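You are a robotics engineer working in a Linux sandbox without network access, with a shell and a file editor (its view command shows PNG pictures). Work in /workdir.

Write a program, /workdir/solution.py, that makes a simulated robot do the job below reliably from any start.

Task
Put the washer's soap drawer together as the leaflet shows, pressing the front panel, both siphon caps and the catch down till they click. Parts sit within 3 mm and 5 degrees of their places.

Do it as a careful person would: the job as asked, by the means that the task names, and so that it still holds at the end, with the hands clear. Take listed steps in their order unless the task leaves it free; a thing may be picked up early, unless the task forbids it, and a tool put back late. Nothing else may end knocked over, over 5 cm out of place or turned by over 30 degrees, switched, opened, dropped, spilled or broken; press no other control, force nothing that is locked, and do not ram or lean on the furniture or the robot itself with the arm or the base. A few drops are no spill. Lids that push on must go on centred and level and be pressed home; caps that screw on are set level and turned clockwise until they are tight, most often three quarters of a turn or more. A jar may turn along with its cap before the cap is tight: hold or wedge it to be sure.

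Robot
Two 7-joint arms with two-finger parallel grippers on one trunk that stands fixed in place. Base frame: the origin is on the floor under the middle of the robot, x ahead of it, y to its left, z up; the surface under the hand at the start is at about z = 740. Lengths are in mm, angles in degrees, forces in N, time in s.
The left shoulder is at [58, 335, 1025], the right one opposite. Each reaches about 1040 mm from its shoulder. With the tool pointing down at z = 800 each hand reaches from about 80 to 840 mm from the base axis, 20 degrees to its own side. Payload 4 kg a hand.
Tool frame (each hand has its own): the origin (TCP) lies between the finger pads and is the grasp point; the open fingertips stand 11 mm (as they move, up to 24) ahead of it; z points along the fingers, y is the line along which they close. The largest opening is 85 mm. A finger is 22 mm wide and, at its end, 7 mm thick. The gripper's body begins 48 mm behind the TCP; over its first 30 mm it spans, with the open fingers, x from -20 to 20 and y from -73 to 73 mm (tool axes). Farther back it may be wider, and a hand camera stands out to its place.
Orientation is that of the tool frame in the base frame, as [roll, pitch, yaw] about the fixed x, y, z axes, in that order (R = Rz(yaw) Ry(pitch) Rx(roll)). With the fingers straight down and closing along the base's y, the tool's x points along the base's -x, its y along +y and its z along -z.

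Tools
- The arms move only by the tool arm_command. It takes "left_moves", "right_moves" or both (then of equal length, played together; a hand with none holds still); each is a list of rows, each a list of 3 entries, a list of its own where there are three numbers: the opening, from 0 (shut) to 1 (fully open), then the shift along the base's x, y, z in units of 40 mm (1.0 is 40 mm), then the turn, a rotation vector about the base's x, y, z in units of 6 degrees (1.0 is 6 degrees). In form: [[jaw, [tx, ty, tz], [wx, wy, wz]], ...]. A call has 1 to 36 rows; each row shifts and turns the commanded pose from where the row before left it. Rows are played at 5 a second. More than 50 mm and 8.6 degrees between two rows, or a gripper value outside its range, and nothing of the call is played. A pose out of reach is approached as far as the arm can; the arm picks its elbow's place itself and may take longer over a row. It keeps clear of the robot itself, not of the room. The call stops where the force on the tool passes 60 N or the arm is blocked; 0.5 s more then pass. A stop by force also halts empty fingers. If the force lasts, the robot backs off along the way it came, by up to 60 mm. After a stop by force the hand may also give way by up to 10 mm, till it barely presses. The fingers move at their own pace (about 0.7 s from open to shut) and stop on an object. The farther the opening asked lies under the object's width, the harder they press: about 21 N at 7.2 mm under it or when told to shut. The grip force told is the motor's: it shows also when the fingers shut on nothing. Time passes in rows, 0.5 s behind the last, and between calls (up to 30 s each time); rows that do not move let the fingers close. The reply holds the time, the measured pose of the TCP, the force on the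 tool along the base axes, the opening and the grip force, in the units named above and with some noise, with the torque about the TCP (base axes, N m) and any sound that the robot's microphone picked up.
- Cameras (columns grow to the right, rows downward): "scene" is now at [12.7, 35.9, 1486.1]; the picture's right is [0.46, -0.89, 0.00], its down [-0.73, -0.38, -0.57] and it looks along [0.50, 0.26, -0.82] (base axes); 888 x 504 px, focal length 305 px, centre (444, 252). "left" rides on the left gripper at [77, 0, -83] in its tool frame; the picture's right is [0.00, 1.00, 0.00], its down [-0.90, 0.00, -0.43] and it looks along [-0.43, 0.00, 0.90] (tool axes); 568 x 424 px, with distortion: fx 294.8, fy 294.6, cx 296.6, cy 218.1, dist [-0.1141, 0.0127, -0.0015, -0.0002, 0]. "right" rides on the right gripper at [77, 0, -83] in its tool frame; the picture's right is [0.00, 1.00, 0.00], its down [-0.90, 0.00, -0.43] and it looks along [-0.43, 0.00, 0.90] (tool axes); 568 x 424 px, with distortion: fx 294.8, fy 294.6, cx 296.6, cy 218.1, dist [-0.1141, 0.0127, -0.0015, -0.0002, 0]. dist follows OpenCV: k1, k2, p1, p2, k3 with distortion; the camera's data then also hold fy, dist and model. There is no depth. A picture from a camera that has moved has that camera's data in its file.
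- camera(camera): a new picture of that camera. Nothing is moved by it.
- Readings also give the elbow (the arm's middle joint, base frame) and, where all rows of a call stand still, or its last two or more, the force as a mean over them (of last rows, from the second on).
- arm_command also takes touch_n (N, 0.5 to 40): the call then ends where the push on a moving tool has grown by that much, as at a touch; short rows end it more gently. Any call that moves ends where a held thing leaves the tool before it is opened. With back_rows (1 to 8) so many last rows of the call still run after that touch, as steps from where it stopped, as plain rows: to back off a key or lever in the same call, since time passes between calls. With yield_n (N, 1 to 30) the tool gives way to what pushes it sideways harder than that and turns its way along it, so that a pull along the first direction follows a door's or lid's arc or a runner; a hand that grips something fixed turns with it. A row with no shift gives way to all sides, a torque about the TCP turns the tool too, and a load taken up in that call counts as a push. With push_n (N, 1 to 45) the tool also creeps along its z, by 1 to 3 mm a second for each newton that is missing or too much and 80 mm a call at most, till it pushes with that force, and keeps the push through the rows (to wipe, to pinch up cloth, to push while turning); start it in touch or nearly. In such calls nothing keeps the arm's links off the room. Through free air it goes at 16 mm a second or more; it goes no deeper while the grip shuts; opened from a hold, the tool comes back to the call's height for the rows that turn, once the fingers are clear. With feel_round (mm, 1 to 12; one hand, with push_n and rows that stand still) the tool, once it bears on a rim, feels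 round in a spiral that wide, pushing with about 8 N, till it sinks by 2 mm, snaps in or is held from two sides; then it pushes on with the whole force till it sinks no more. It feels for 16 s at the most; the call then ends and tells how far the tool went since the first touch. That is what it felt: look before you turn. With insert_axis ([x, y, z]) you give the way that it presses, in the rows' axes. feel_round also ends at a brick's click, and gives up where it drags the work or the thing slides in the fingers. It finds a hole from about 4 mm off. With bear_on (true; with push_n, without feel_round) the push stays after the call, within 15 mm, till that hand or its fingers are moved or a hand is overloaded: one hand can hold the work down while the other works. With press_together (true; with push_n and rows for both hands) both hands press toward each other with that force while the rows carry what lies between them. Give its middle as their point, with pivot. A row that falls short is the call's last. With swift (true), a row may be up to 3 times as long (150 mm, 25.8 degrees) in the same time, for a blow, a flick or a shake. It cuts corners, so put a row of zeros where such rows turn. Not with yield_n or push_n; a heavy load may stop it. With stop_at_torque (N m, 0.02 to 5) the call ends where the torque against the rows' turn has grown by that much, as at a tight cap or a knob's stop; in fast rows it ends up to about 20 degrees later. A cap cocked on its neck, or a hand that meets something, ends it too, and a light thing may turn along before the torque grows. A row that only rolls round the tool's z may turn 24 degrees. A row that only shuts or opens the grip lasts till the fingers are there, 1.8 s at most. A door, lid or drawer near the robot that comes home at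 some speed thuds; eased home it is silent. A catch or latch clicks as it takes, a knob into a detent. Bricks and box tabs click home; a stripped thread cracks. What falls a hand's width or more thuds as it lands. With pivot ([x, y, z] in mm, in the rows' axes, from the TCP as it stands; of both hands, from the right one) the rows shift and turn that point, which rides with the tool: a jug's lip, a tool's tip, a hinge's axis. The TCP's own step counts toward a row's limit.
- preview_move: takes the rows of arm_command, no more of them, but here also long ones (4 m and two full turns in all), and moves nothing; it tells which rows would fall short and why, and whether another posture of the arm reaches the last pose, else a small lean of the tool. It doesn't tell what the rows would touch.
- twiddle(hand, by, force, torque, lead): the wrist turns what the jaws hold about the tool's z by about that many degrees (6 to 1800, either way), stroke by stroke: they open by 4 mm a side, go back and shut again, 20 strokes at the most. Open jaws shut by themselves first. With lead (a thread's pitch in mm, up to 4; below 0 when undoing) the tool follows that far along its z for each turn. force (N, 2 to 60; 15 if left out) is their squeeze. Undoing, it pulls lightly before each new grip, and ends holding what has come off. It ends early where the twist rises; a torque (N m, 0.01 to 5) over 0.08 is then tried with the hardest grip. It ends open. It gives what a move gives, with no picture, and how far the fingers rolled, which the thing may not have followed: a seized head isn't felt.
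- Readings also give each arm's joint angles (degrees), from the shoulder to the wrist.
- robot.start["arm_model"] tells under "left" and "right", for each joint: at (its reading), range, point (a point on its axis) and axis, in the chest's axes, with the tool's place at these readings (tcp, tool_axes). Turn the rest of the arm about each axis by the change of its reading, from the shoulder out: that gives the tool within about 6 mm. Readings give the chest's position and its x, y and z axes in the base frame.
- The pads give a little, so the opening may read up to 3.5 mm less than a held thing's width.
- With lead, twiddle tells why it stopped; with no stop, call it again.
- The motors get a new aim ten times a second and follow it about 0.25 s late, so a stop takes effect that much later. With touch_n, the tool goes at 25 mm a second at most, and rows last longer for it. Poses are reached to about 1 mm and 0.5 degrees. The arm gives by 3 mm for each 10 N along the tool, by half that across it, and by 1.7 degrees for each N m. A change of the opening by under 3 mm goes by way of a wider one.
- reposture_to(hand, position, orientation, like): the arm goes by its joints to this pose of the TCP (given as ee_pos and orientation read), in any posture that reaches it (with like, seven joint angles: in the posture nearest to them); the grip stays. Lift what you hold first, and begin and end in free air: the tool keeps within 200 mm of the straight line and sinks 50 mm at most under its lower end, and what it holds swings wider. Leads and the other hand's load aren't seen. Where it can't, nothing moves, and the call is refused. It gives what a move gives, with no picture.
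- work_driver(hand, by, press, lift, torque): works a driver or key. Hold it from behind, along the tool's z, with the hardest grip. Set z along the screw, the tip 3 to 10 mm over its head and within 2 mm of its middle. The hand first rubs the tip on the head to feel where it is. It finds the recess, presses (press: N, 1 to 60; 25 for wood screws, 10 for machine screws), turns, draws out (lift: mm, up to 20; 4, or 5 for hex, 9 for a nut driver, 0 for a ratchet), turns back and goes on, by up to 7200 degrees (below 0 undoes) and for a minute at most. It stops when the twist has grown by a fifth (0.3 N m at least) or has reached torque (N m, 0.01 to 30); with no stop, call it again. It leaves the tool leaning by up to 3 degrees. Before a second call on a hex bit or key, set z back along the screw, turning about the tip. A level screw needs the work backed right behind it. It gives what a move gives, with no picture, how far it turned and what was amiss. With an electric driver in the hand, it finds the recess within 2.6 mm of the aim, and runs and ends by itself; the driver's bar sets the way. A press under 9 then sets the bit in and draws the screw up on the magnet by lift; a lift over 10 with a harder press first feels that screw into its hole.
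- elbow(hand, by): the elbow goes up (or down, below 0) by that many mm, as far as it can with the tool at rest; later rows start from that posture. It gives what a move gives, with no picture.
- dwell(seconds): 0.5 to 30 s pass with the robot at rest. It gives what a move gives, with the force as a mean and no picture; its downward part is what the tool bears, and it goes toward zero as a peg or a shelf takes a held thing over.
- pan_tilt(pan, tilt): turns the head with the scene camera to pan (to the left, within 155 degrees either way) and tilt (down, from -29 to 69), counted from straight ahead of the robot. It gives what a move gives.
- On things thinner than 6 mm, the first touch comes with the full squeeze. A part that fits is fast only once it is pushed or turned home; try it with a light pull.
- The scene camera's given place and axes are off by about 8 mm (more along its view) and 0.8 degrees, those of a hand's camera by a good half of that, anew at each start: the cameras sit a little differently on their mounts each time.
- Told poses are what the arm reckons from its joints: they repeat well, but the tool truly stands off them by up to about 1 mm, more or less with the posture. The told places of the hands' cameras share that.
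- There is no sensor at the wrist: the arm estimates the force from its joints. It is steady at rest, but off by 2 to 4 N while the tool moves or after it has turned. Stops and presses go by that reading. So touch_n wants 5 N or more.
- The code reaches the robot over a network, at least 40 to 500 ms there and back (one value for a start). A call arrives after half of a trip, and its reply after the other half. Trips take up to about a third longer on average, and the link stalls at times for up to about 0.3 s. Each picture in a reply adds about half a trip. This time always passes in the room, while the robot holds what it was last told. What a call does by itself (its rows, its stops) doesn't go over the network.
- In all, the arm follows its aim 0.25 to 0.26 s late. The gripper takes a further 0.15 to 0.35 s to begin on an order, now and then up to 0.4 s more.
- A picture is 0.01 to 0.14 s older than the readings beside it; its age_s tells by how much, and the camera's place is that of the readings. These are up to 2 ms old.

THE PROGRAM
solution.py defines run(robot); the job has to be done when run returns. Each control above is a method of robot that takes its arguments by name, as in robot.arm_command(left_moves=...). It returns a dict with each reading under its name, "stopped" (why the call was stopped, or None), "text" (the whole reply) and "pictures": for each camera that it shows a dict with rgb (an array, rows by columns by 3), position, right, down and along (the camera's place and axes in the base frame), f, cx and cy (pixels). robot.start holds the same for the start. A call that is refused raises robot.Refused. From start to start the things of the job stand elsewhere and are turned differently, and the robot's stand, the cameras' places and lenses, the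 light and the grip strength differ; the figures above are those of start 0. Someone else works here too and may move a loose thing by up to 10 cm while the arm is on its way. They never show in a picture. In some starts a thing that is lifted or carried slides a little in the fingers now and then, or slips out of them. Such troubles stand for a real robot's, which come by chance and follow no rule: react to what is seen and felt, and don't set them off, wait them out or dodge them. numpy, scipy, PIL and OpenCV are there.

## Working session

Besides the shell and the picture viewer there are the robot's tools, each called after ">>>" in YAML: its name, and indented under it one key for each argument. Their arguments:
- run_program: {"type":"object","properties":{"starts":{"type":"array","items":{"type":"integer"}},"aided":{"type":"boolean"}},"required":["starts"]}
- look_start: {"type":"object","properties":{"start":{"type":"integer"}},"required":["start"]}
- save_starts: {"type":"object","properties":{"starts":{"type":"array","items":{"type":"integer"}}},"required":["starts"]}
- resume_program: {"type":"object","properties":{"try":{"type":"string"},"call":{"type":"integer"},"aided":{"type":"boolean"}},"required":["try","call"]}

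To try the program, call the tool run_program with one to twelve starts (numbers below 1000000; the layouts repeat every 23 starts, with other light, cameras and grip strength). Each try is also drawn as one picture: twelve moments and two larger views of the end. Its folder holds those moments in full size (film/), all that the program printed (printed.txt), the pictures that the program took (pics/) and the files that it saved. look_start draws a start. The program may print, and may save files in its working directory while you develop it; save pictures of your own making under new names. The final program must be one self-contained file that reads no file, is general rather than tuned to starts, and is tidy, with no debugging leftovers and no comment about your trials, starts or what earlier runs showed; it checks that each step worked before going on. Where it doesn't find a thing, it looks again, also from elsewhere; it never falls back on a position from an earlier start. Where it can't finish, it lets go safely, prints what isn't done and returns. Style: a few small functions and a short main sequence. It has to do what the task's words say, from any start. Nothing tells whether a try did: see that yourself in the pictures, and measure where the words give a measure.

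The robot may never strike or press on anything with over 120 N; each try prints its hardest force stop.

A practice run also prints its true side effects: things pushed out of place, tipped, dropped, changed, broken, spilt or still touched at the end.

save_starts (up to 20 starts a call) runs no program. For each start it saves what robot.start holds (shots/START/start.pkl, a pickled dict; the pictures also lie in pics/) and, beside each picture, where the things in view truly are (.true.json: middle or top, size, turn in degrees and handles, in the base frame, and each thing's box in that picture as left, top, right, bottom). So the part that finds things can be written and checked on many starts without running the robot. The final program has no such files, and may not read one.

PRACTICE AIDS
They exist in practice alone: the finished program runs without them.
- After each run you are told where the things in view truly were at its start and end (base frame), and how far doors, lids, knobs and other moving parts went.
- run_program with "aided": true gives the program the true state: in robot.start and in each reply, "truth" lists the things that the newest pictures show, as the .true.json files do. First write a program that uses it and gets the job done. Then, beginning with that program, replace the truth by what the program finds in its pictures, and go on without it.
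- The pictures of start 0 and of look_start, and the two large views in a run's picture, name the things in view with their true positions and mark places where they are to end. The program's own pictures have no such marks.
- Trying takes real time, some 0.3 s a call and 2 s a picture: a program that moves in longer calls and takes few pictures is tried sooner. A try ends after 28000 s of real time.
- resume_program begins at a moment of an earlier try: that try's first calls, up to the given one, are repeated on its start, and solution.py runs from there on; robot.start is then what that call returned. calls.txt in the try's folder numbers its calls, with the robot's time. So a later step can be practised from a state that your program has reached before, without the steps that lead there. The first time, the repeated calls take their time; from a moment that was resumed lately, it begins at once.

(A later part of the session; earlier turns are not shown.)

View /workdir/v/a.png

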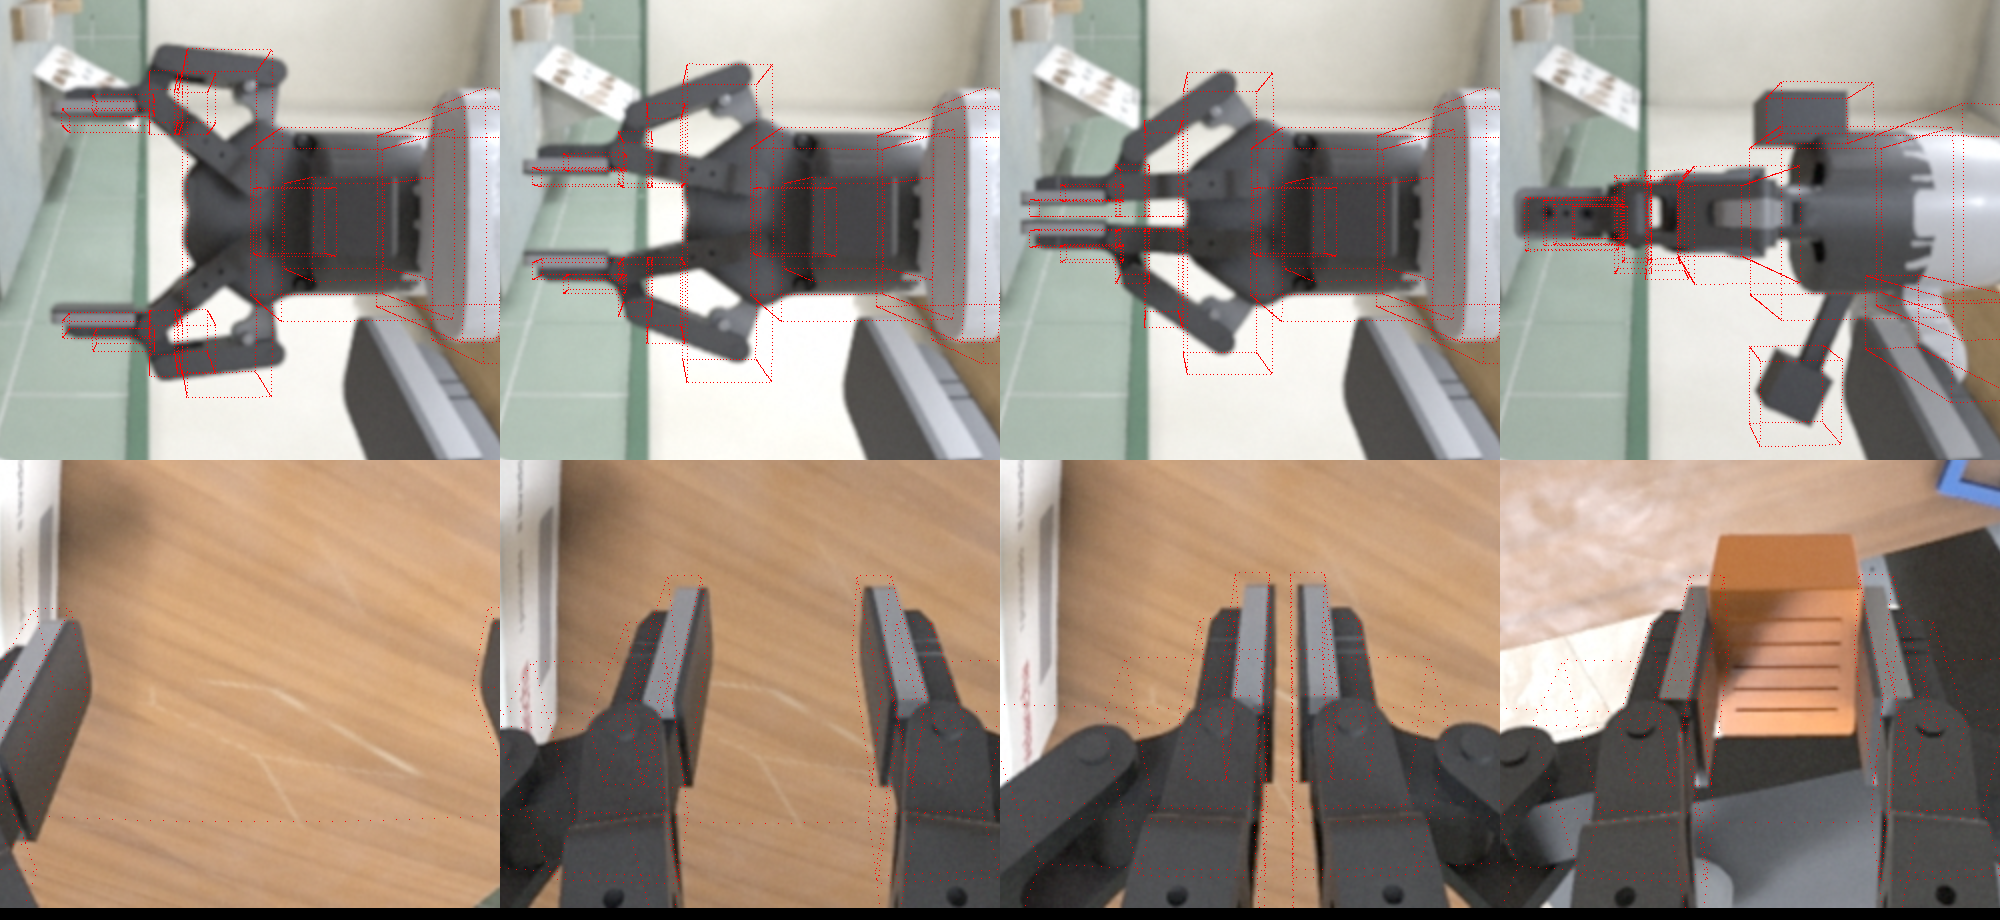

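```bash
cd /workdir && ls && cat src/p1_shapes.py && cat lib0.py
```

```text
col.py
e1.py
e2.py
e3.py
e4.py
lib0.py
m1.py
m2.py
m3.py
meas.py
mont.py
pics
runs
shots
side.py
solution.py
src
start0
v
x1.pkl
"""Puts the washer's soap drawer together in the leaflet's order.

Every part is found by fitting a model of its edges to the pictures of the hand cameras. Before a part
goes in, it and the drawer body are measured in one and the same picture. Lengths are in mm.
"""
import itertools

import cv2
import numpy as np
from scipy.optimize import least_squares
from scipy.spatial.transform import Rotation

TABLE = 740.0
RIM = 56.0


# ---------------------------------------------------------------- poses (4 x 4 matrices)

def shift(x=0.0, y=0.0, z=0.0):
    pose = np.eye(4)
    pose[:3, 3] = x, y, z
    return pose


def turn(x=0.0, y=0.0, z=0.0):
    """A rotation by this rotation vector, in degrees."""
    pose = np.eye(4)
    pose[:3, :3] = cv2.Rodrigues(np.radians([x, y, z]))[0]
    return pose


def twist(d):
    return shift(*d[3:]) @ turn(*d[:3])


def untwist(pose):
    return np.r_[Rotation.from_matrix(pose[:3, :3]).as_rotvec(degrees=True), pose[:3, 3]]


def inv(pose):
    return np.linalg.inv(pose)


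def carry(pose, points):
    return np.asarray(points, float) @ pose[:3, :3].T + pose[:3, 3]


def yaw_of(pose):
    return np.degrees(np.arctan2(pose[1, 0] - pose[0, 1], pose[0, 0] + pose[1, 1]))


def lean_of(pose):
    return np.degrees(np.arccos(np.clip(pose[2, 2], -1, 1)))


def wrap(angle):
    return (angle + 180) % 360 - 180


# ---------------------------------------------------------------- shapes

def both_x(*boxes):
    return [b for x0, x1, *rest in boxes for b in ([x0, x1, *rest], [-x1, -x0, *rest])]


def both_y(*boxes):
    return [b for x0, x1, y0, y1, *rest in boxes for b in ([x0, x1, y0, y1, *rest], [x0, x1, -y1, -y0, *rest])]


def box_distance(boxes, points):
    """The distance from each point to the nearest box, below 0 inside."""
    out = np.maximum(boxes[:, 0::2] - points[:, None], points[:, None] - boxes[:, 1::2])
    return (np.linalg.norm(np.maximum(out, 0), axis=2) + np.minimum(out.max(2), 0)).min(1)


def box_hides(boxes, points, eye, beyond=False):
    """Whether a box lies on the ray from the eye to each point (or also beyond the point)."""
    ray = eye - points
    ray = np.where(abs(ray) < 1e-6, 1e-6, ray)[:, None]
    a = (boxes[:, 0::2] + 0.1 - points[:, None]) / ray
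    b = (boxes[:, 1::2] - 0.1 - points[:, None]) / ray
    enter, leave = np.minimum(a, b).max(2), np.maximum(a, b).min(2)
    return ((leave > enter) & (enter < 1) & (beyond | (leave > 0))).any(1)


def box_edges(boxes, spacing):
    """Points along all edges of the boxes, and the axis that each edge runs along."""
    points, axes = [], []
    for box, axis in itertools.product(boxes, range(3)):
        spans = list(box.reshape(3, 2))
        low, high = spans[axis]
        count = max(1, round((high - low) / spacing))
        spans[axis] = low + (np.arange(count) + 0.5) * (high - low) / count
        points += itertools.product(*spans)
        axes += [axis] * (4 * count)
    return np.reshape(points, (-1, 3)), np.array(axes, int)


def box_skin(boxes, spacing):
    """Points all over the faces of the boxes."""
    points = []
    for box in np.reshape(boxes, (-1, 3, 2)):
        grid = np.array(list(itertools.product(*(np.linspace(a, b, 2 + int((b - a) / spacing)) for a, b in box))))
        points.append(grid[np.isclose(grid[:, :, None], box).any((1, 2))])
    return np.vstack(points)


class Shape:
    """A union of boxes (x0, x1, y0, y1, z0, z1) and upright cylinders (x, y, radius, z0, z1)."""

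    def __init__(self, boxes=(), cylinders=(), plain=(), spacing=2.0):
        """Plain boxes take up room, but their edges are too faint to be measured."""
        boxes = np.array(boxes, float).reshape(-1, 6)
        self.cylinders = cylinders
        self.boxes = np.vstack([boxes, np.reshape(plain, (-1, 6))])
        self.solids = np.vstack([self.boxes] + [[x - r, x + r, y - r, y + r, z0, z1] for x, y, r, z0, z1 in cylinders])
        self.hulls = [np.array(list(itertools.product(*box.reshape(3, 2)))) for box in self.boxes]
        for x, y, r, z0, z1 in cylinders:
            angles = np.linspace(0, 2 * np.pi, 16, endpoint=False)
            self.hulls.append(np.array([(x + r * np.cos(a), y + r * np.sin(a), z) for a in angles for z in (z0, z1)]))
        self.corners = np.vstack(self.hulls)
        self.middle = (self.corners.min(0) + self.corners.max(0)) / 2
        self.radius = np.linalg.norm(self.corners - self.middle, axis=1).max()
        self.creases = self.find_creases(boxes, spacing)

    def find_creases(self, boxes, spacing):
        if not len(boxes):
            return np.zeros((0, 3)), np.zeros((0, 3))
        points, axes = box_edges(boxes, spacing)
        along, u, v = (np.eye(3)[(axes + k) % 3] for k in range(3))
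        filled = sum((box_distance(self.boxes, points + 0.2 * (a * u + b * v) + 0.01 * along) < 0).astype(int)
                     for a in (-1, 1) for b in (-1, 1))
        keep = np.flatnonzero(filled == 1)
        cells = np.c_[np.where(along, points / spacing, points * 2), axes][keep].round()
        keep = keep[np.unique(cells, axis=0, return_index=True)[1]]
        return points[keep], along[keep]

    def edges(self, eye):
        """Points on the edges that can be seen from the eye, and the edges' directions there."""
        points, along = [self.creases[0]], [self.creases[1]]
        for x, y, r, z0, z1 in self.cylinders:
            facing = np.arctan2(eye[1] - y, eye[0] - x)
            half = np.arccos(min(1.0, r / np.hypot(eye[0] - x, eye[1] - y)))
            for z, open_to_eye in ((z0, eye[2] < z0), (z1, eye[2] > z1)):
                a = facing + np.linspace(-np.pi, np.pi, int(3 * r), endpoint=False)
                a = a[open_to_eye | (abs(a - facing) < half)]
                points.append(np.c_[x + (r - 0.2) * np.cos(a), y + (r - 0.2) * np.sin(a), 0 * a + z])
                along.append(np.c_[-np.sin(a), np.cos(a), 0 * a])
            for a in (facing - half, facing + half)[:2 if half > 0.5 else 0]:
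                z = np.arange(z0 + 2, z1 - 1, 2.0)
                points.append(np.c_[0 * z + x + r * np.cos(a), 0 * z + y + r * np.sin(a), z])
                along.append(np.c_[0 * z, 0 * z, 0 * z + 1])
        points, along = np.vstack(points), np.vstack(along)
        seen = ~box_hides(self.boxes, points, eye) if len(self.boxes) else slice(None)
        return points[seen], along[seen]


def body_shape():
    """Origin under the middle; the front flange is at -y and the long compartment at -x."""
    walls = [[-91.8, 91.8, -99.9, -97.2, 0, RIM], [-83.9, 83.9, 97.2, 99.9, 0, RIM],
             [-28.9, 28.9, 21.1, 23.9, 0, RIM], [26.1, 83.9, 0.1, 2.9, 0, RIM],
             *both_x([81.2, 83.9, -99.9, 99.9, 0, RIM], [26.1, 28.9, -99.9, 99.9, 0, RIM])]
    boss = [[-11, 11, 46, 78, 0, 61.8], [-14.9, 14.9, 42.1, 81.9, 0, 45.8]]
    ribs = [[x, x + 4, y + dy, y + dy + 3, 0, 54] for x in (-81, -33) for y in (-30, 68) for dy in (-5.5, 2.5)]
    ledges = [*both_x([22, 26, -97, 21, 44, 48]), [29, 33, 3, 97, 44, 48], [77, 81, 3, 97, 44, 48],
              [29, 33, -97, 0, 24, 28], [77, 81, -97, 0, 24, 28]]
    return Shape(walls + boss, [(0, -38, 5.3, 3, 38.3), (55, 50, 5.3, 3, 38.3)],
                 ribs + ledges + [[-83.9, 83.9, -99.9, 99.9, 0, 3]], spacing=3.0)


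def panel_shape():
    """The printed face is at -y; the channels for the body's flange are at +y."""
    return Shape([[-99.8, 99.8, -12.8, 2.6, 0, 65.8], [-99.8, 99.8, -12.8, 7.6, RIM, 65.8],
                  *both_x([93.2, 99.8, -12.8, 12.8, 0, 65.8], [85.5, 99.8, 8.9, 12.8, 0, 65.8])], spacing=3.0)


def grille_shape(length):
    end = length / 2 - 0.2
    return Shape([*both_x([16.4, 25.3, -end, end, 0, 7.6]), *both_y([-25.3, 25.3, end - 9.1, end, 0, 7.6]),
                  [-25.3, 25.3, -17.7, 17.7, 0, 7.6], [-2.8, 2.8, -14.7, 14.7, 0, 25.7]])


def sieve_shape():
    return Shape([*both_x([22.4, 25.3, -47.7, 47.7, 0, 27.7]), *both_y([-25.3, 25.3, 45, 47.7, 0, 27.7]),
                  [-25.3, 25.3, -1.9, 1.9, 0, 27.7], [-14.9, 14.9, -1.9, 1.9, 0, 43.8]],
                 plain=[[-25.3, 25.3, -47.7, 47.7, 0, 3]])


def plate_shape():
    return Shape([[-25.4, 25.4, -1.8, 1.8, 0, 50.6], [-13.8, 13.8, -1.8, 1.8, 0, 69.8]])


def finger_reach(width):
    """How far the fingertips stand ahead of the TCP at this opening."""
    return np.sqrt(57.15 ** 2 - (width / 2 - 4.9) ** 2) - 32.9


def hand_boxes(width):
    """The fingers, their links, the palm, the camera and the wrist, in the tool frame."""
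    y, tip = width / 2, finger_reach(width)
    fingers = both_y([-11, 11, y, y + 7.5, tip - 38, tip], [-8, 8, y + 7, y + 14, tip - 40, tip - 13],
                     [-19, 19, y, y + 22, tip - 52, tip - 38], [-20, 20, y, y / 2 + 42, tip - 66, tip - 50])
    return np.array(fingers + [[-20, 20, -y / 4 - 63, y / 4 + 63, -80, -44], [-38, 38, -38, 38, -150, -80],
                               [-60, -38, -18, 18, -125, -85], [30, 70, -48, 48, -175, -145],
                               [-46, 46, -46, 46, -330, -150], [60, 98, -15, 15, -112, -76]], float)
import numpy as np, cv2, pickle
from scipy.spatial.transform import Rotation as Rot

def Rz(d): return Rot.from_euler('z',d,degrees=True).as_matrix()
def Ry(d): return Rot.from_euler('y',d,degrees=True).as_matrix()
def Rx(d): return Rot.from_euler('x',d,degrees=True).as_matrix()
DOWN=np.diag([-1.,1,-1])
CAM_P=np.array([77.,0,-83]); CAM_A=np.array([-0.4309,0,0.9024])
class Arm:
    def __init__(s,robot,name,st):
        s.r=robot; s.n=name; s.st=st; s.jaw=1.0
    @property
    def p(s): return np.array(s.st['r'][s.n+'_ee_pos'])
    @property
    def R(s): return Rot.from_euler('xyz',s.st['r'][s.n+'_orientation'],degrees=True).as_matrix()
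    def rows(s,p,R,step=45,jaw=None):
        d=np.array(p)-s.p; w=Rot.from_matrix(R@s.R.T).as_rotvec(degrees=True)
        n=int(max(1,np.ceil(np.linalg.norm(d)/step),np.ceil(np.linalg.norm(w)/8)))
        return [[s.jaw,list(d/n/40),list(w/n/6)]]*n
    def go(s,p,R=None,step=45,**k):
        R=s.R if R is None else R
        rows=s.rows(p,R,step)
        for i in range(0,len(rows),36):
            r=s.r.arm_command(**{s.n+'_moves':rows[i:i+36]},**k); s.st['r']=r
            if r['stopped']: print('stopped',r['stopped']); break
        return r
    def grip(s,j):
        s.jaw=j
        r=s.r.arm_command(**{s.n+'_moves':[[j,[0,0,0],[0,0,0]]]}); s.st['r']=r; return r
    def look(s):
        r=s.r.camera(camera=s.n); return r['pictures'][s.n]
def yaw_of(R):
    return np.degrees(np.arctan2(-R[0,1],R[1,1]))
def unwrap_yaw(name,a):
    return (a+30)%360-30 if name=='left' else -((-a+30)%360-30)
def goyaw(A,p,a,pitch=0,step=45):
    a=unwrap_yaw(A.n,a)
    a0=unwrap_yaw(A.n,yaw_of(A.R)); p0=A.p
    n=int(np.ceil(abs(a-a0)/150))
    for i in range(1,n):
        A.go(p0+(np.array(p)-p0)*i/n*[1,1,0],Rz(a0+(a-a0)*i/n)@Ry(pitch)@DOWN,step)
    A.go(p,Rz(a)@Ry(pitch)@DOWN,step)
def view(A,target,a,pitch,dist,safe=None):
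    Rt=Rz(a)@Ry(pitch)@DOWN
    d=Rt@np.array([-0.33,0,0.944])
    p=np.array(target)-d*dist-Rt@CAM_P
    if safe:
        if A.p[2]<safe: A.go([*A.p[:2],safe])
        goyaw(A,[p[0],p[1],max(p[2],safe)],a,pitch)
    goyaw(A,p,a,pitch)
    robot=A.r; A.st['r']=robot.dwell(seconds=0.5)
    pic=A.look()
    A.st.setdefault('log',[]).append(dict(hand=A.n,p=A.p,R=A.R,pic=pic,jaw=A.jaw))
    if np.linalg.norm(A.p-p)>3: print('short',p,A.p)
```

```bash
cd /workdir && cat meas.py && cat col.py && cat mont.py && cat shots/3/*.true.json | head -150; ls shots/3 shots/3/pics runs runs/007_start1
```

```text
"""offline parametric measuring"""
import numpy as np, cv2, pickle
from scipy.spatial.transform import Rotation as Rot
from scipy.ndimage import map_coordinates
def Rz(d): return Rot.from_euler('z',d,degrees=True).as_matrix()
def rv(w): return Rot.from_rotvec(w).as_matrix()
def mx(b): return [-b[1],-b[0]]+list(b[2:])
def my(b): return list(b[:2])+[-b[3],-b[2]]+list(b[4:])
class P(dict):
    __getattr__=dict.__getitem__
def body(p):
    B=[[-p.fl,p.fl,-100,p.yf,0,p.H],[-p.xo,p.xo,p.yb,100,0,p.H],[-p.xo,p.xo,-100,100,0,p.floor]]
    for b in ([p.xi,p.xo,-100,100,0,p.H],[p.x1,p.x2,-100,100,0,p.H]): B+=[b,mx(b)]
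    B+=[[-p.x2,p.x2,p.m0,p.m1,0,p.H],[p.x1,p.xo,p.r0,p.r1,0,p.H]]
    B+=[[-p.bx,p.bx,p.by0,p.by1,0,p.bz],[-p.px,p.px,p.py0,p.py1,0,p.pz]]
    for y in (p.s1,p.s2):
        for a,b in ((y-p.so,y-p.si),(y+p.si,y+p.so)):
            B+=[[-p.xo,-p.xi+p.rib,a,b,0,p.ribz],[-p.x2-p.rib,-p.x1,a,b,0,p.ribz]]
    for x0,x1,y0,y1,z,z0,w in ((-p.x1,p.x1,-100,p.m1,p.lz1,p.lb1,p.lw),(p.x2,p.xi,p.r0,100,p.lz2,p.lb2,p.lw),(p.x2,p.xi,-100,p.r1,p.lz3,p.lb3,p.lw3)):
        B+=[[x0-1,x0+w,y0+1,y1-1,z0,z],[x1-w,x1+1,y0+1,y1-1,z0,z]]
    C=[[p.c1x,p.c1y,p.cr,3,p.cz],[p.c2x,p.c2y,p.cr,3,p.cz],[p.c1x,p.c1y,-p.ci,3,p.cz],[p.c2x,p.c2y,-p.ci,3,p.cz]]
    return B,C
BODY=P(H=56,fl=92,yf=-97,yb=97,xo=84,xi=81,x1=26,x2=29,floor=3,m0=21,m1=24,r0=0,r1=3,bx=12,by0=43.5,by1=77.5,bz=62,px=15,py0=40.5,py1=80.5,pz=46,
       s1=-30,s2=67,so=5.5,si=2.5,rib=4,ribz=52,lz1=48,lz2=48,lz3=28,lb1=44,lb2=44,lb3=24,lw=3,lw3=3,c1x=0,c1y=-38,c2x=55,c2y=50,cr=6,ci=4,cz=40)
def panel(p):
    b1=[p.xs,100,-13,13,0,66]; b2=[p.xl,100,p.yl,13,0,66]
    return [[-100,100,-13,p.ys,0,66],[-100,100,-13,p.yt,p.zt,66],b1,mx(b1),b2,mx(b2)],[]
PANEL=P(xs=92.5,xl=85,yl=8,ys=3,yt=7,zt=62)
def grille(p):
    a=[p.wx,p.X,-p.Y,p.Y,0,p.t]; b=[-p.X,p.X,p.w1,p.Y,0,p.t]
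    return [a,mx(a),b,my(b),[-p.X,p.X,-p.w0,p.w0,0,p.t],[-p.tx,p.tx,-p.ty,p.ty,0,p.H]],[]
BG=P(X=25.5,Y=58.5,t=8,wx=16,w0=18,w1=49,tx=2.5,ty=15,H=26)
YG=P(X=25.5,Y=46.5,t=8,wx=16,w0=18,w1=37,tx=2.5,ty=15,H=26)
def sieve(p):
    a=[p.xi,p.X,-p.Y,p.Y,0,p.h]; b=[-p.X,p.X,p.yi,p.Y,0,p.h]
    return [a,mx(a),b,my(b),[-p.X,p.X,-p.cy,p.cy,0,p.h2],[-p.tx,p.tx,-p.ty,p.ty,0,p.H],[-p.X,p.X,-p.Y,p.Y,0,3]],[]
SV=P(X=25.5,Y=48,xi=23,yi=45.5,h=28,h2=28,cy=2,tx=15,ty=2,H=44)
def plate(p): return [[-p.X,p.X,-p.T,p.T,0,p.h],[-p.tx,p.tx,-p.T,p.T,0,p.H]],[]
PL=P(X=25.5,T=2,h=52,tx=13,H=70)
def catch(p): return [[-p.X,p.X,-p.Y,p.Y,0,p.H]],[]
CA=P(X=15,Y=20,H=22)
def holder(p): return [[-40,40,-30,30,0,6],[-40,-p.o,-30,30,0,26],[-p.i,p.i,-30,30,0,26],[p.o,40,-30,30,0,26]],[]
HO=P(i=17.5,o=22.5)
def cap(p): return [],[[0,0,p.r,0,p.H]]
CP=P(r=10.5,H=36)
def inside(B,X): 
    if not len(B): return np.zeros(len(X),bool)
    return ((X[:,None]>B[None,:,0::2])&(X[:,None]<B[None,:,1::2])).all(2).any(1)
def spec(B,step=3.0):
    S=[]
    for i,b in enumerate(B):
        for ax in range(3):
            u,v=[k for k in range(3) if k!=ax]; n=max(1,int((b[2*ax+1]-b[2*ax])/step))
            for su in (0,1):
                for sv in (0,1):
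                    for t in (np.arange(n)+.5)/n:
                        f=[0,0,0]; f[ax]=t; f[u]=su; f[v]=sv; S.append([i,ax]+f)
    return np.array(S).reshape(-1,5)
def pts(B,S):
    if not len(S): return np.zeros((0,3))
    b=B[S[:,0].astype(int)]; return b[:,0::2]+(b[:,1::2]-b[:,0::2])*S[:,2:]
def crease(B,S):
    if not len(S): return S
    X=pts(B,S); ax=S[:,1].astype(int); E=np.eye(3); U=E[(ax+1)%3]; V=E[(ax+2)%3]
    c=sum(inside(B,X+.2*(a*U+b*V)+0.01*E[ax]).astype(int) for a in (-1,1) for b in (-1,1))
    k=(c==1)|(c==3); S=S[k]; X=X[k]
    _,i=np.unique(np.round(np.c_[X/2.0,S[:,1]*5]),axis=0,return_index=True)
    return S[np.sort(i)]
ANG=np.linspace(0,2*np.pi,16,endpoint=False)
def cpts(C,cam):
    X=[];T=[]
    for x,y,r,z0,z1 in C:
        c,s=np.cos(ANG),np.sin(ANG)
        X.append(np.c_[x+abs(r)*c,y+abs(r)*s,0*c+z1]); T.append(np.c_[-s,c,0*c])
        if r>0:
            d=cam[:2]-[x,y]; a=np.arctan2(d[1],d[0]); h=np.arccos(min(1,r/np.hypot(*d)))
            for sg in (-1,1):
                z=np.linspace(z0+2,z1-2,8); X.append(np.c_[0*z+x+r*np.cos(a+sg*h),0*z+y+r*np.sin(a+sg*h),z]); T.append(np.tile([0,0,1.],(8,1)))
            aa=a+np.linspace(-h,h,9)[1:-1]; X.append(np.c_[x+r*np.cos(aa),y+r*np.sin(aa),0*aa+z0]); T.append(np.c_[-np.sin(aa),np.cos(aa),0*aa])
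    return (np.vstack(X),np.vstack(T)) if X else (np.zeros((0,3)),np.zeros((0,3)))
def hidden(B,X,cam):
    if not len(B): return np.zeros(len(X),bool)
    d=cam-X; d=np.where(abs(d)<1e-6,1e-6,d)[:,None]
    a=(B[None,:,0::2]+.15-X[:,None])/d; b=(B[None,:,1::2]-.15-X[:,None])/d
    t0=np.minimum(a,b).max(2); t1=np.maximum(a,b).min(2)
    return ((t1>t0)&(t1>0)&(t0<1)).any(1)
def proj(Xc,k):
    x=Xc[:,0]/Xc[:,2]; y=Xc[:,1]/Xc[:,2]; r=x*x+y*y; k1,k2,p1,p2=k[4:8]
    s=1+k1*r+k2*r*r
    return np.c_[k[0]*(x*s+2*p1*x*y+p2*(r+2*x*x))+k[2],k[1]*(y*s+p1*(r+2*y*y)+2*p2*x*y)+k[3]]
def intr(pic): return np.array([pic['f'],pic['fy'],pic['cx'],pic['cy'],*pic['dist'][:4]])
FING=np.zeros((424,568),np.uint8)
cv2.fillPoly(FING,[np.array([[0,360],[110,335],[150,275],[203,275],[203,340],[170,400],[170,424],[0,424]]),np.array([[568,360],[480,335],[440,275],[385,275],[385,340],[420,400],[420,424],[568,424]])],1)
def search(img,uv,n,rng,lin=False):
    s=np.arange(-rng-1,rng+1.01,.5); t=np.c_[-n[:,1],n[:,0]]; pr=0
    for o in (-1,0,1):
        q=(uv+o*t)[:,None]+s[None,:,None]*n[:,None]
        pr=pr+np.stack([map_coordinates(img[...,c],[q[...,1],q[...,0]],order=1,mode='nearest') for c in range(3)],-1)/3
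    g=np.linalg.norm(pr[:,2:]-pr[:,:-2],axis=2); s=s[1:-1]
    pk=(g[:,1:-1]>=g[:,:-2])&(g[:,1:-1]>g[:,2:])
    sc=np.where(pk,np.sqrt(g[:,1:-1])*np.exp(-.5*(s[1:-1]/(.6*rng))**2),0); i=sc.argmax(1)+1; r=np.arange(len(uv))
    a,b,c=g[r,i-1],g[r,i],g[r,i+1]
    return s[i]+.25*(a-c)/np.minimum(a-2*b+c,-1e-6),np.where(sc.max(1)>0,b,0)
class Prob:
    def __init__(s,log,objs):
        s.log=log; s.objs=objs; s.x={}; s.sig={}
        for h in ('left','right'):
            s.add(('cam',h),np.zeros(6),[.007]*3+[4]*3); s.add(('k',h),np.zeros(5),[1e-3]*4+[1e-6])
        for i in range(len(log)): s.add(('v',i),np.zeros(6),[1e-5]*3+[.005]*3)
        for n,(f,p,pose,views) in objs.items():
            s.add(('o',n),np.array([0,0,0,0,0,0.]),[1e-5,1e-5,.02,1,1,.02] if f is not plate else [.03,.03,.03,1,1,.02]); s.add(('p',n),np.zeros(len(p)),[4.]*len(p))
    def add(s,k,v,sg): s.x[k]=v.astype(float); s.sig[k]=np.array(sg,float)
    def cam(s,i):
        l=s.log[i]; p=l['pic']; R=np.array([p['right'],p['down'],p['along']]).T; u,_,v=np.linalg.svd(R); R=u@v
        c=s.x['cam',l['hand']]; e=s.x['v',i]; k=intr(p); d=s.x['k',l['hand']]; k[:5]+=d
        return rv(e[:3])@R@rv(c[:3]),np.array(p['position'])+R@c[3:]+e[3:],k
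    def geo(s,n):
        f,p,pose,_=s.objs[n]; q=P({k:v+d for (k,v),d in zip(p.items(),s.x['p',n])}); B,C=f(q)
        o=s.x['o',n]; return np.array(B,float).reshape(-1,6),C,rv(o[:3])@Rz(pose[3]),np.array(pose[:3])+o[3:],q
    def uv(s,i,n,S,tang=False):
        R,c,k=s.cam(i); B,C,Ro,to,_=s.geo(n); cl=(c-to)@Ro
        X,T=cpts(C,cl); X=np.vstack([pts(B,S),X]); T=np.vstack([np.eye(3)[S[:,1].astype(int)],T])
        Xc=(X@Ro.T+to-c)@R; u=proj(Xc,k)
        if not tang: return u
        t=proj(Xc+.5*T@Ro.T@R,k)-u; ln=np.linalg.norm(t,axis=1); t/=ln[:,None]+1e-9
        ok=~hidden(B,X,cl)&(u>4).all(1)&(u<[563,419]).all(1)&(ln>.2)&(Xc[:,2]>20)&((Xc[:,:2]**2).sum(1)<2*Xc[:,2]**2)
        for m in s.objs:
            if m!=n:
                B2,_,R2,t2,_=s.geo(m); ok&=~hidden(B2,(X@Ro.T+to-t2)@R2,(c-t2)@R2)
        ui=np.clip(u,0,[567,423]).astype(int); ok&=FING[ui[:,1],ui[:,0]]==0
        return u,np.c_[-t[:,1],t[:,0]],ok
    def step(s,rng,free=True):
        keys=list(s.x); off=dict(zip(keys,np.cumsum([0]+[len(s.x[k]) for k in keys]))); N=sum(len(v) for v in s.x.values())
        H=np.zeros((N,N)); g=np.zeros(N); s.dbg={}; allr=[]
        for n,(f,p,pose,views) in s.objs.items():
            B=s.geo(n)[0]; S=crease(B,spec(B))
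            for i in views:
                u,nn,ok=s.uv(i,n,S,True)
                if ok.sum()<5: continue
                l=s.log[i]
                if 'img' not in l: l['img']=l['pic']['rgb'].astype(np.float32)
                d,m=search(l['img'],u[ok],nn[ok],rng); s.dbg[i,n]=(u[ok],nn[ok],d,m)
                w=np.clip((m-3)/12,0,1)/(1+(d/(.25*rng))**2)**2/1.0**2; allr.append(d[m>8])
                J=[];idx=[]
                for k in [('cam',l['hand']),('k',l['hand']),('v',i),('o',n)]+([('p',n)] if free else []):
                    for j in range(len(s.x[k])):
                        e=1e-4; s.x[k][j]+=e; J.append(((s.uv(i,n,S)-u)*nn).sum(1)[ok]/e); s.x[k][j]-=e; idx.append(off[k]+j)
                J=np.array(J).T; H[np.ix_(idx,idx)]+=J.T@(J*w[:,None]); g[idx]+=J.T@(w*d)
        x=np.concatenate([s.x[k] for k in keys]); pr=1/np.concatenate([s.sig[k] for k in keys])**2
        dx=np.linalg.solve(H+np.diag(pr),g-pr*x); sd=np.sqrt(np.diag(np.linalg.inv(H+np.diag(pr)))); s.sd={}
        for k in keys: sl=slice(off[k],off[k]+len(s.x[k])); s.x[k]=s.x[k]+dx[sl]; s.sd[k]=sd[sl]
        print('rng',rng,'med',np.median(abs(np.concatenate(allr))).round(3),flush=True)
    def draw(s,i,sc=3):
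        im=cv2.resize(s.log[i]['pic']['rgb'][:,:,::-1],None,fx=sc,fy=sc,interpolation=cv2.INTER_CUBIC)
        for n in s.objs:
            B=s.geo(n)[0]; u,nn,ok=s.uv(i,n,crease(B,spec(B,2)),True)
            for q in u[ok]: cv2.circle(im,tuple(np.round(((q+.5)*sc-.5)*16).astype(int)),14,(0,0,255),-1,cv2.LINE_AA,4)
        return im
    def report(s):
        np.set_printoptions(precision=2,suppress=True,linewidth=160)
        for h in ('left','right'): c=s.x['cam',h]; print(h,np.degrees(c[:3]),c[3:],s.x['k',h])
        for n in s.objs:
            o=s.x['o',n]; print(n,np.degrees(o[:3]),o[3:],' '.join(f'{k}={v:.2f}'+(f'(±{e:.1f})' if e>.15 else '') for (k,v),e in zip(s.geo(n)[4].items(),s.sd['p',n])))
from meas import *
import glob
N={'soap drawer body':(body,BODY),'drawer front panel':(panel,PANEL),'blue grille':(grille,BG),'yellow grille':(grille,YG),'tablet sieve':(sieve,SV),'liquid gate':(plate,PL),'powder comb':(plate,PL),'release catch':(catch,CA),'blue siphon cap':(catch,P(X=8,Y=8,H=36)),'yellow siphon cap':(catch,P(X=8,Y=8,H=36)),'small pine holder':(holder,HO)}
def label(l,T):
    p=l['pic']; R=np.array([p['right'],p['down'],p['along']]).T; c=np.array(p['position']); lab=np.zeros((424,568),np.uint8)
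    for k,(n,(f,q)) in sorted(enumerate(N.items()),key=lambda e:-e[0] if 'holder' in e[1][0] else e[0]):
        if n not in T: continue
        t=T[n]; o=np.array([*t['centre'][:2],t['foot_top_z'][0]])
        for b in f(q)[0]:
            X=np.array([[x,y,z] for x in b[:2] for y in b[2:4] for z in b[4:]])@Rz(t['yaw']).T+o; Xc=(X-c)@R
            if (Xc[:,2]<30).any() or ((Xc[:,:2]**2).sum(1)>3*Xc[:,2]**2).any(): continue
            cv2.fillConvexPoly(lab,cv2.convexHull(proj(Xc,intr(p)).round().astype(np.int32)),k+1)
    return lab
if __name__=='__main__':
  np.set_printoptions(precision=2,suppress=True,linewidth=200)
  from mont import mont
  out=[]
  for s in (1,2,3,4,5,6,7,8,9,11,13,21):
    D=pickle.load(open(f'runs/007_start{s}/log.pkl','rb'))
    for l in D['log'][:2]:
        im=l['pic']['rgb'].astype(float); lab=label(l,D['truth']); lab[FING>0]=0
        tb=np.median(im[130:270].reshape(-1,3),0); r=[]
        for k,n in enumerate(N):
            m=cv2.erode((lab==k+1).astype(np.uint8),np.ones((5,5)))>0
            if m.sum()>15 and k in (0,3,4,7,10): r.append(n.split()[-1][:4]+str(np.median(im[m],0).astype(int)))
        print(s,l['hand'][0],tb.astype(int),*r)
import cv2,numpy as np,sys
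def mont(ims,cols,out,scale=1.0):
    ims=[cv2.resize(i,None,fx=scale,fy=scale,interpolation=cv2.INTER_CUBIC if scale>1 else cv2.INTER_AREA) if scale!=1 else i for i in ims]
    h=max(i.shape[0] for i in ims);w=max(i.shape[1] for i in ims)
    rows=(len(ims)+cols-1)//cols
    M=np.zeros((rows*h,cols*w,3),np.uint8)
    for k,i in enumerate(ims): M[k//cols*h:k//cols*h+i.shape[0],k%cols*w:k%cols*w+i.shape[1]]=i
    cv2.imwrite(out,M)
if __name__=='__main__':
    mont([cv2.imread(f) for f in sys.argv[4:]],int(sys.argv[2]),sys.argv[1],float(sys.argv[3]))
runs:
003_start0
004_start0
005_start14
006_start14
007_start1
007_start11
007_start13
007_start2
007_start21
007_start3
007_start4
007_start5
007_start6
007_start7
007_start8
007_start9
008_start14
009_start14

runs/007_start1:
calls.txt
film
film.png
log.pkl
pics
printed.txt
solution.py

shots/3:
pics
start.pkl

shots/3/pics:
000_left.json
000_left.png
000_left.true.json
000_right.json
000_right.png
000_right.true.json
000_scene.json
000_scene.png
000_scene.true.jsoncat: 'shots/3/*.true.json': No such file or directory
```

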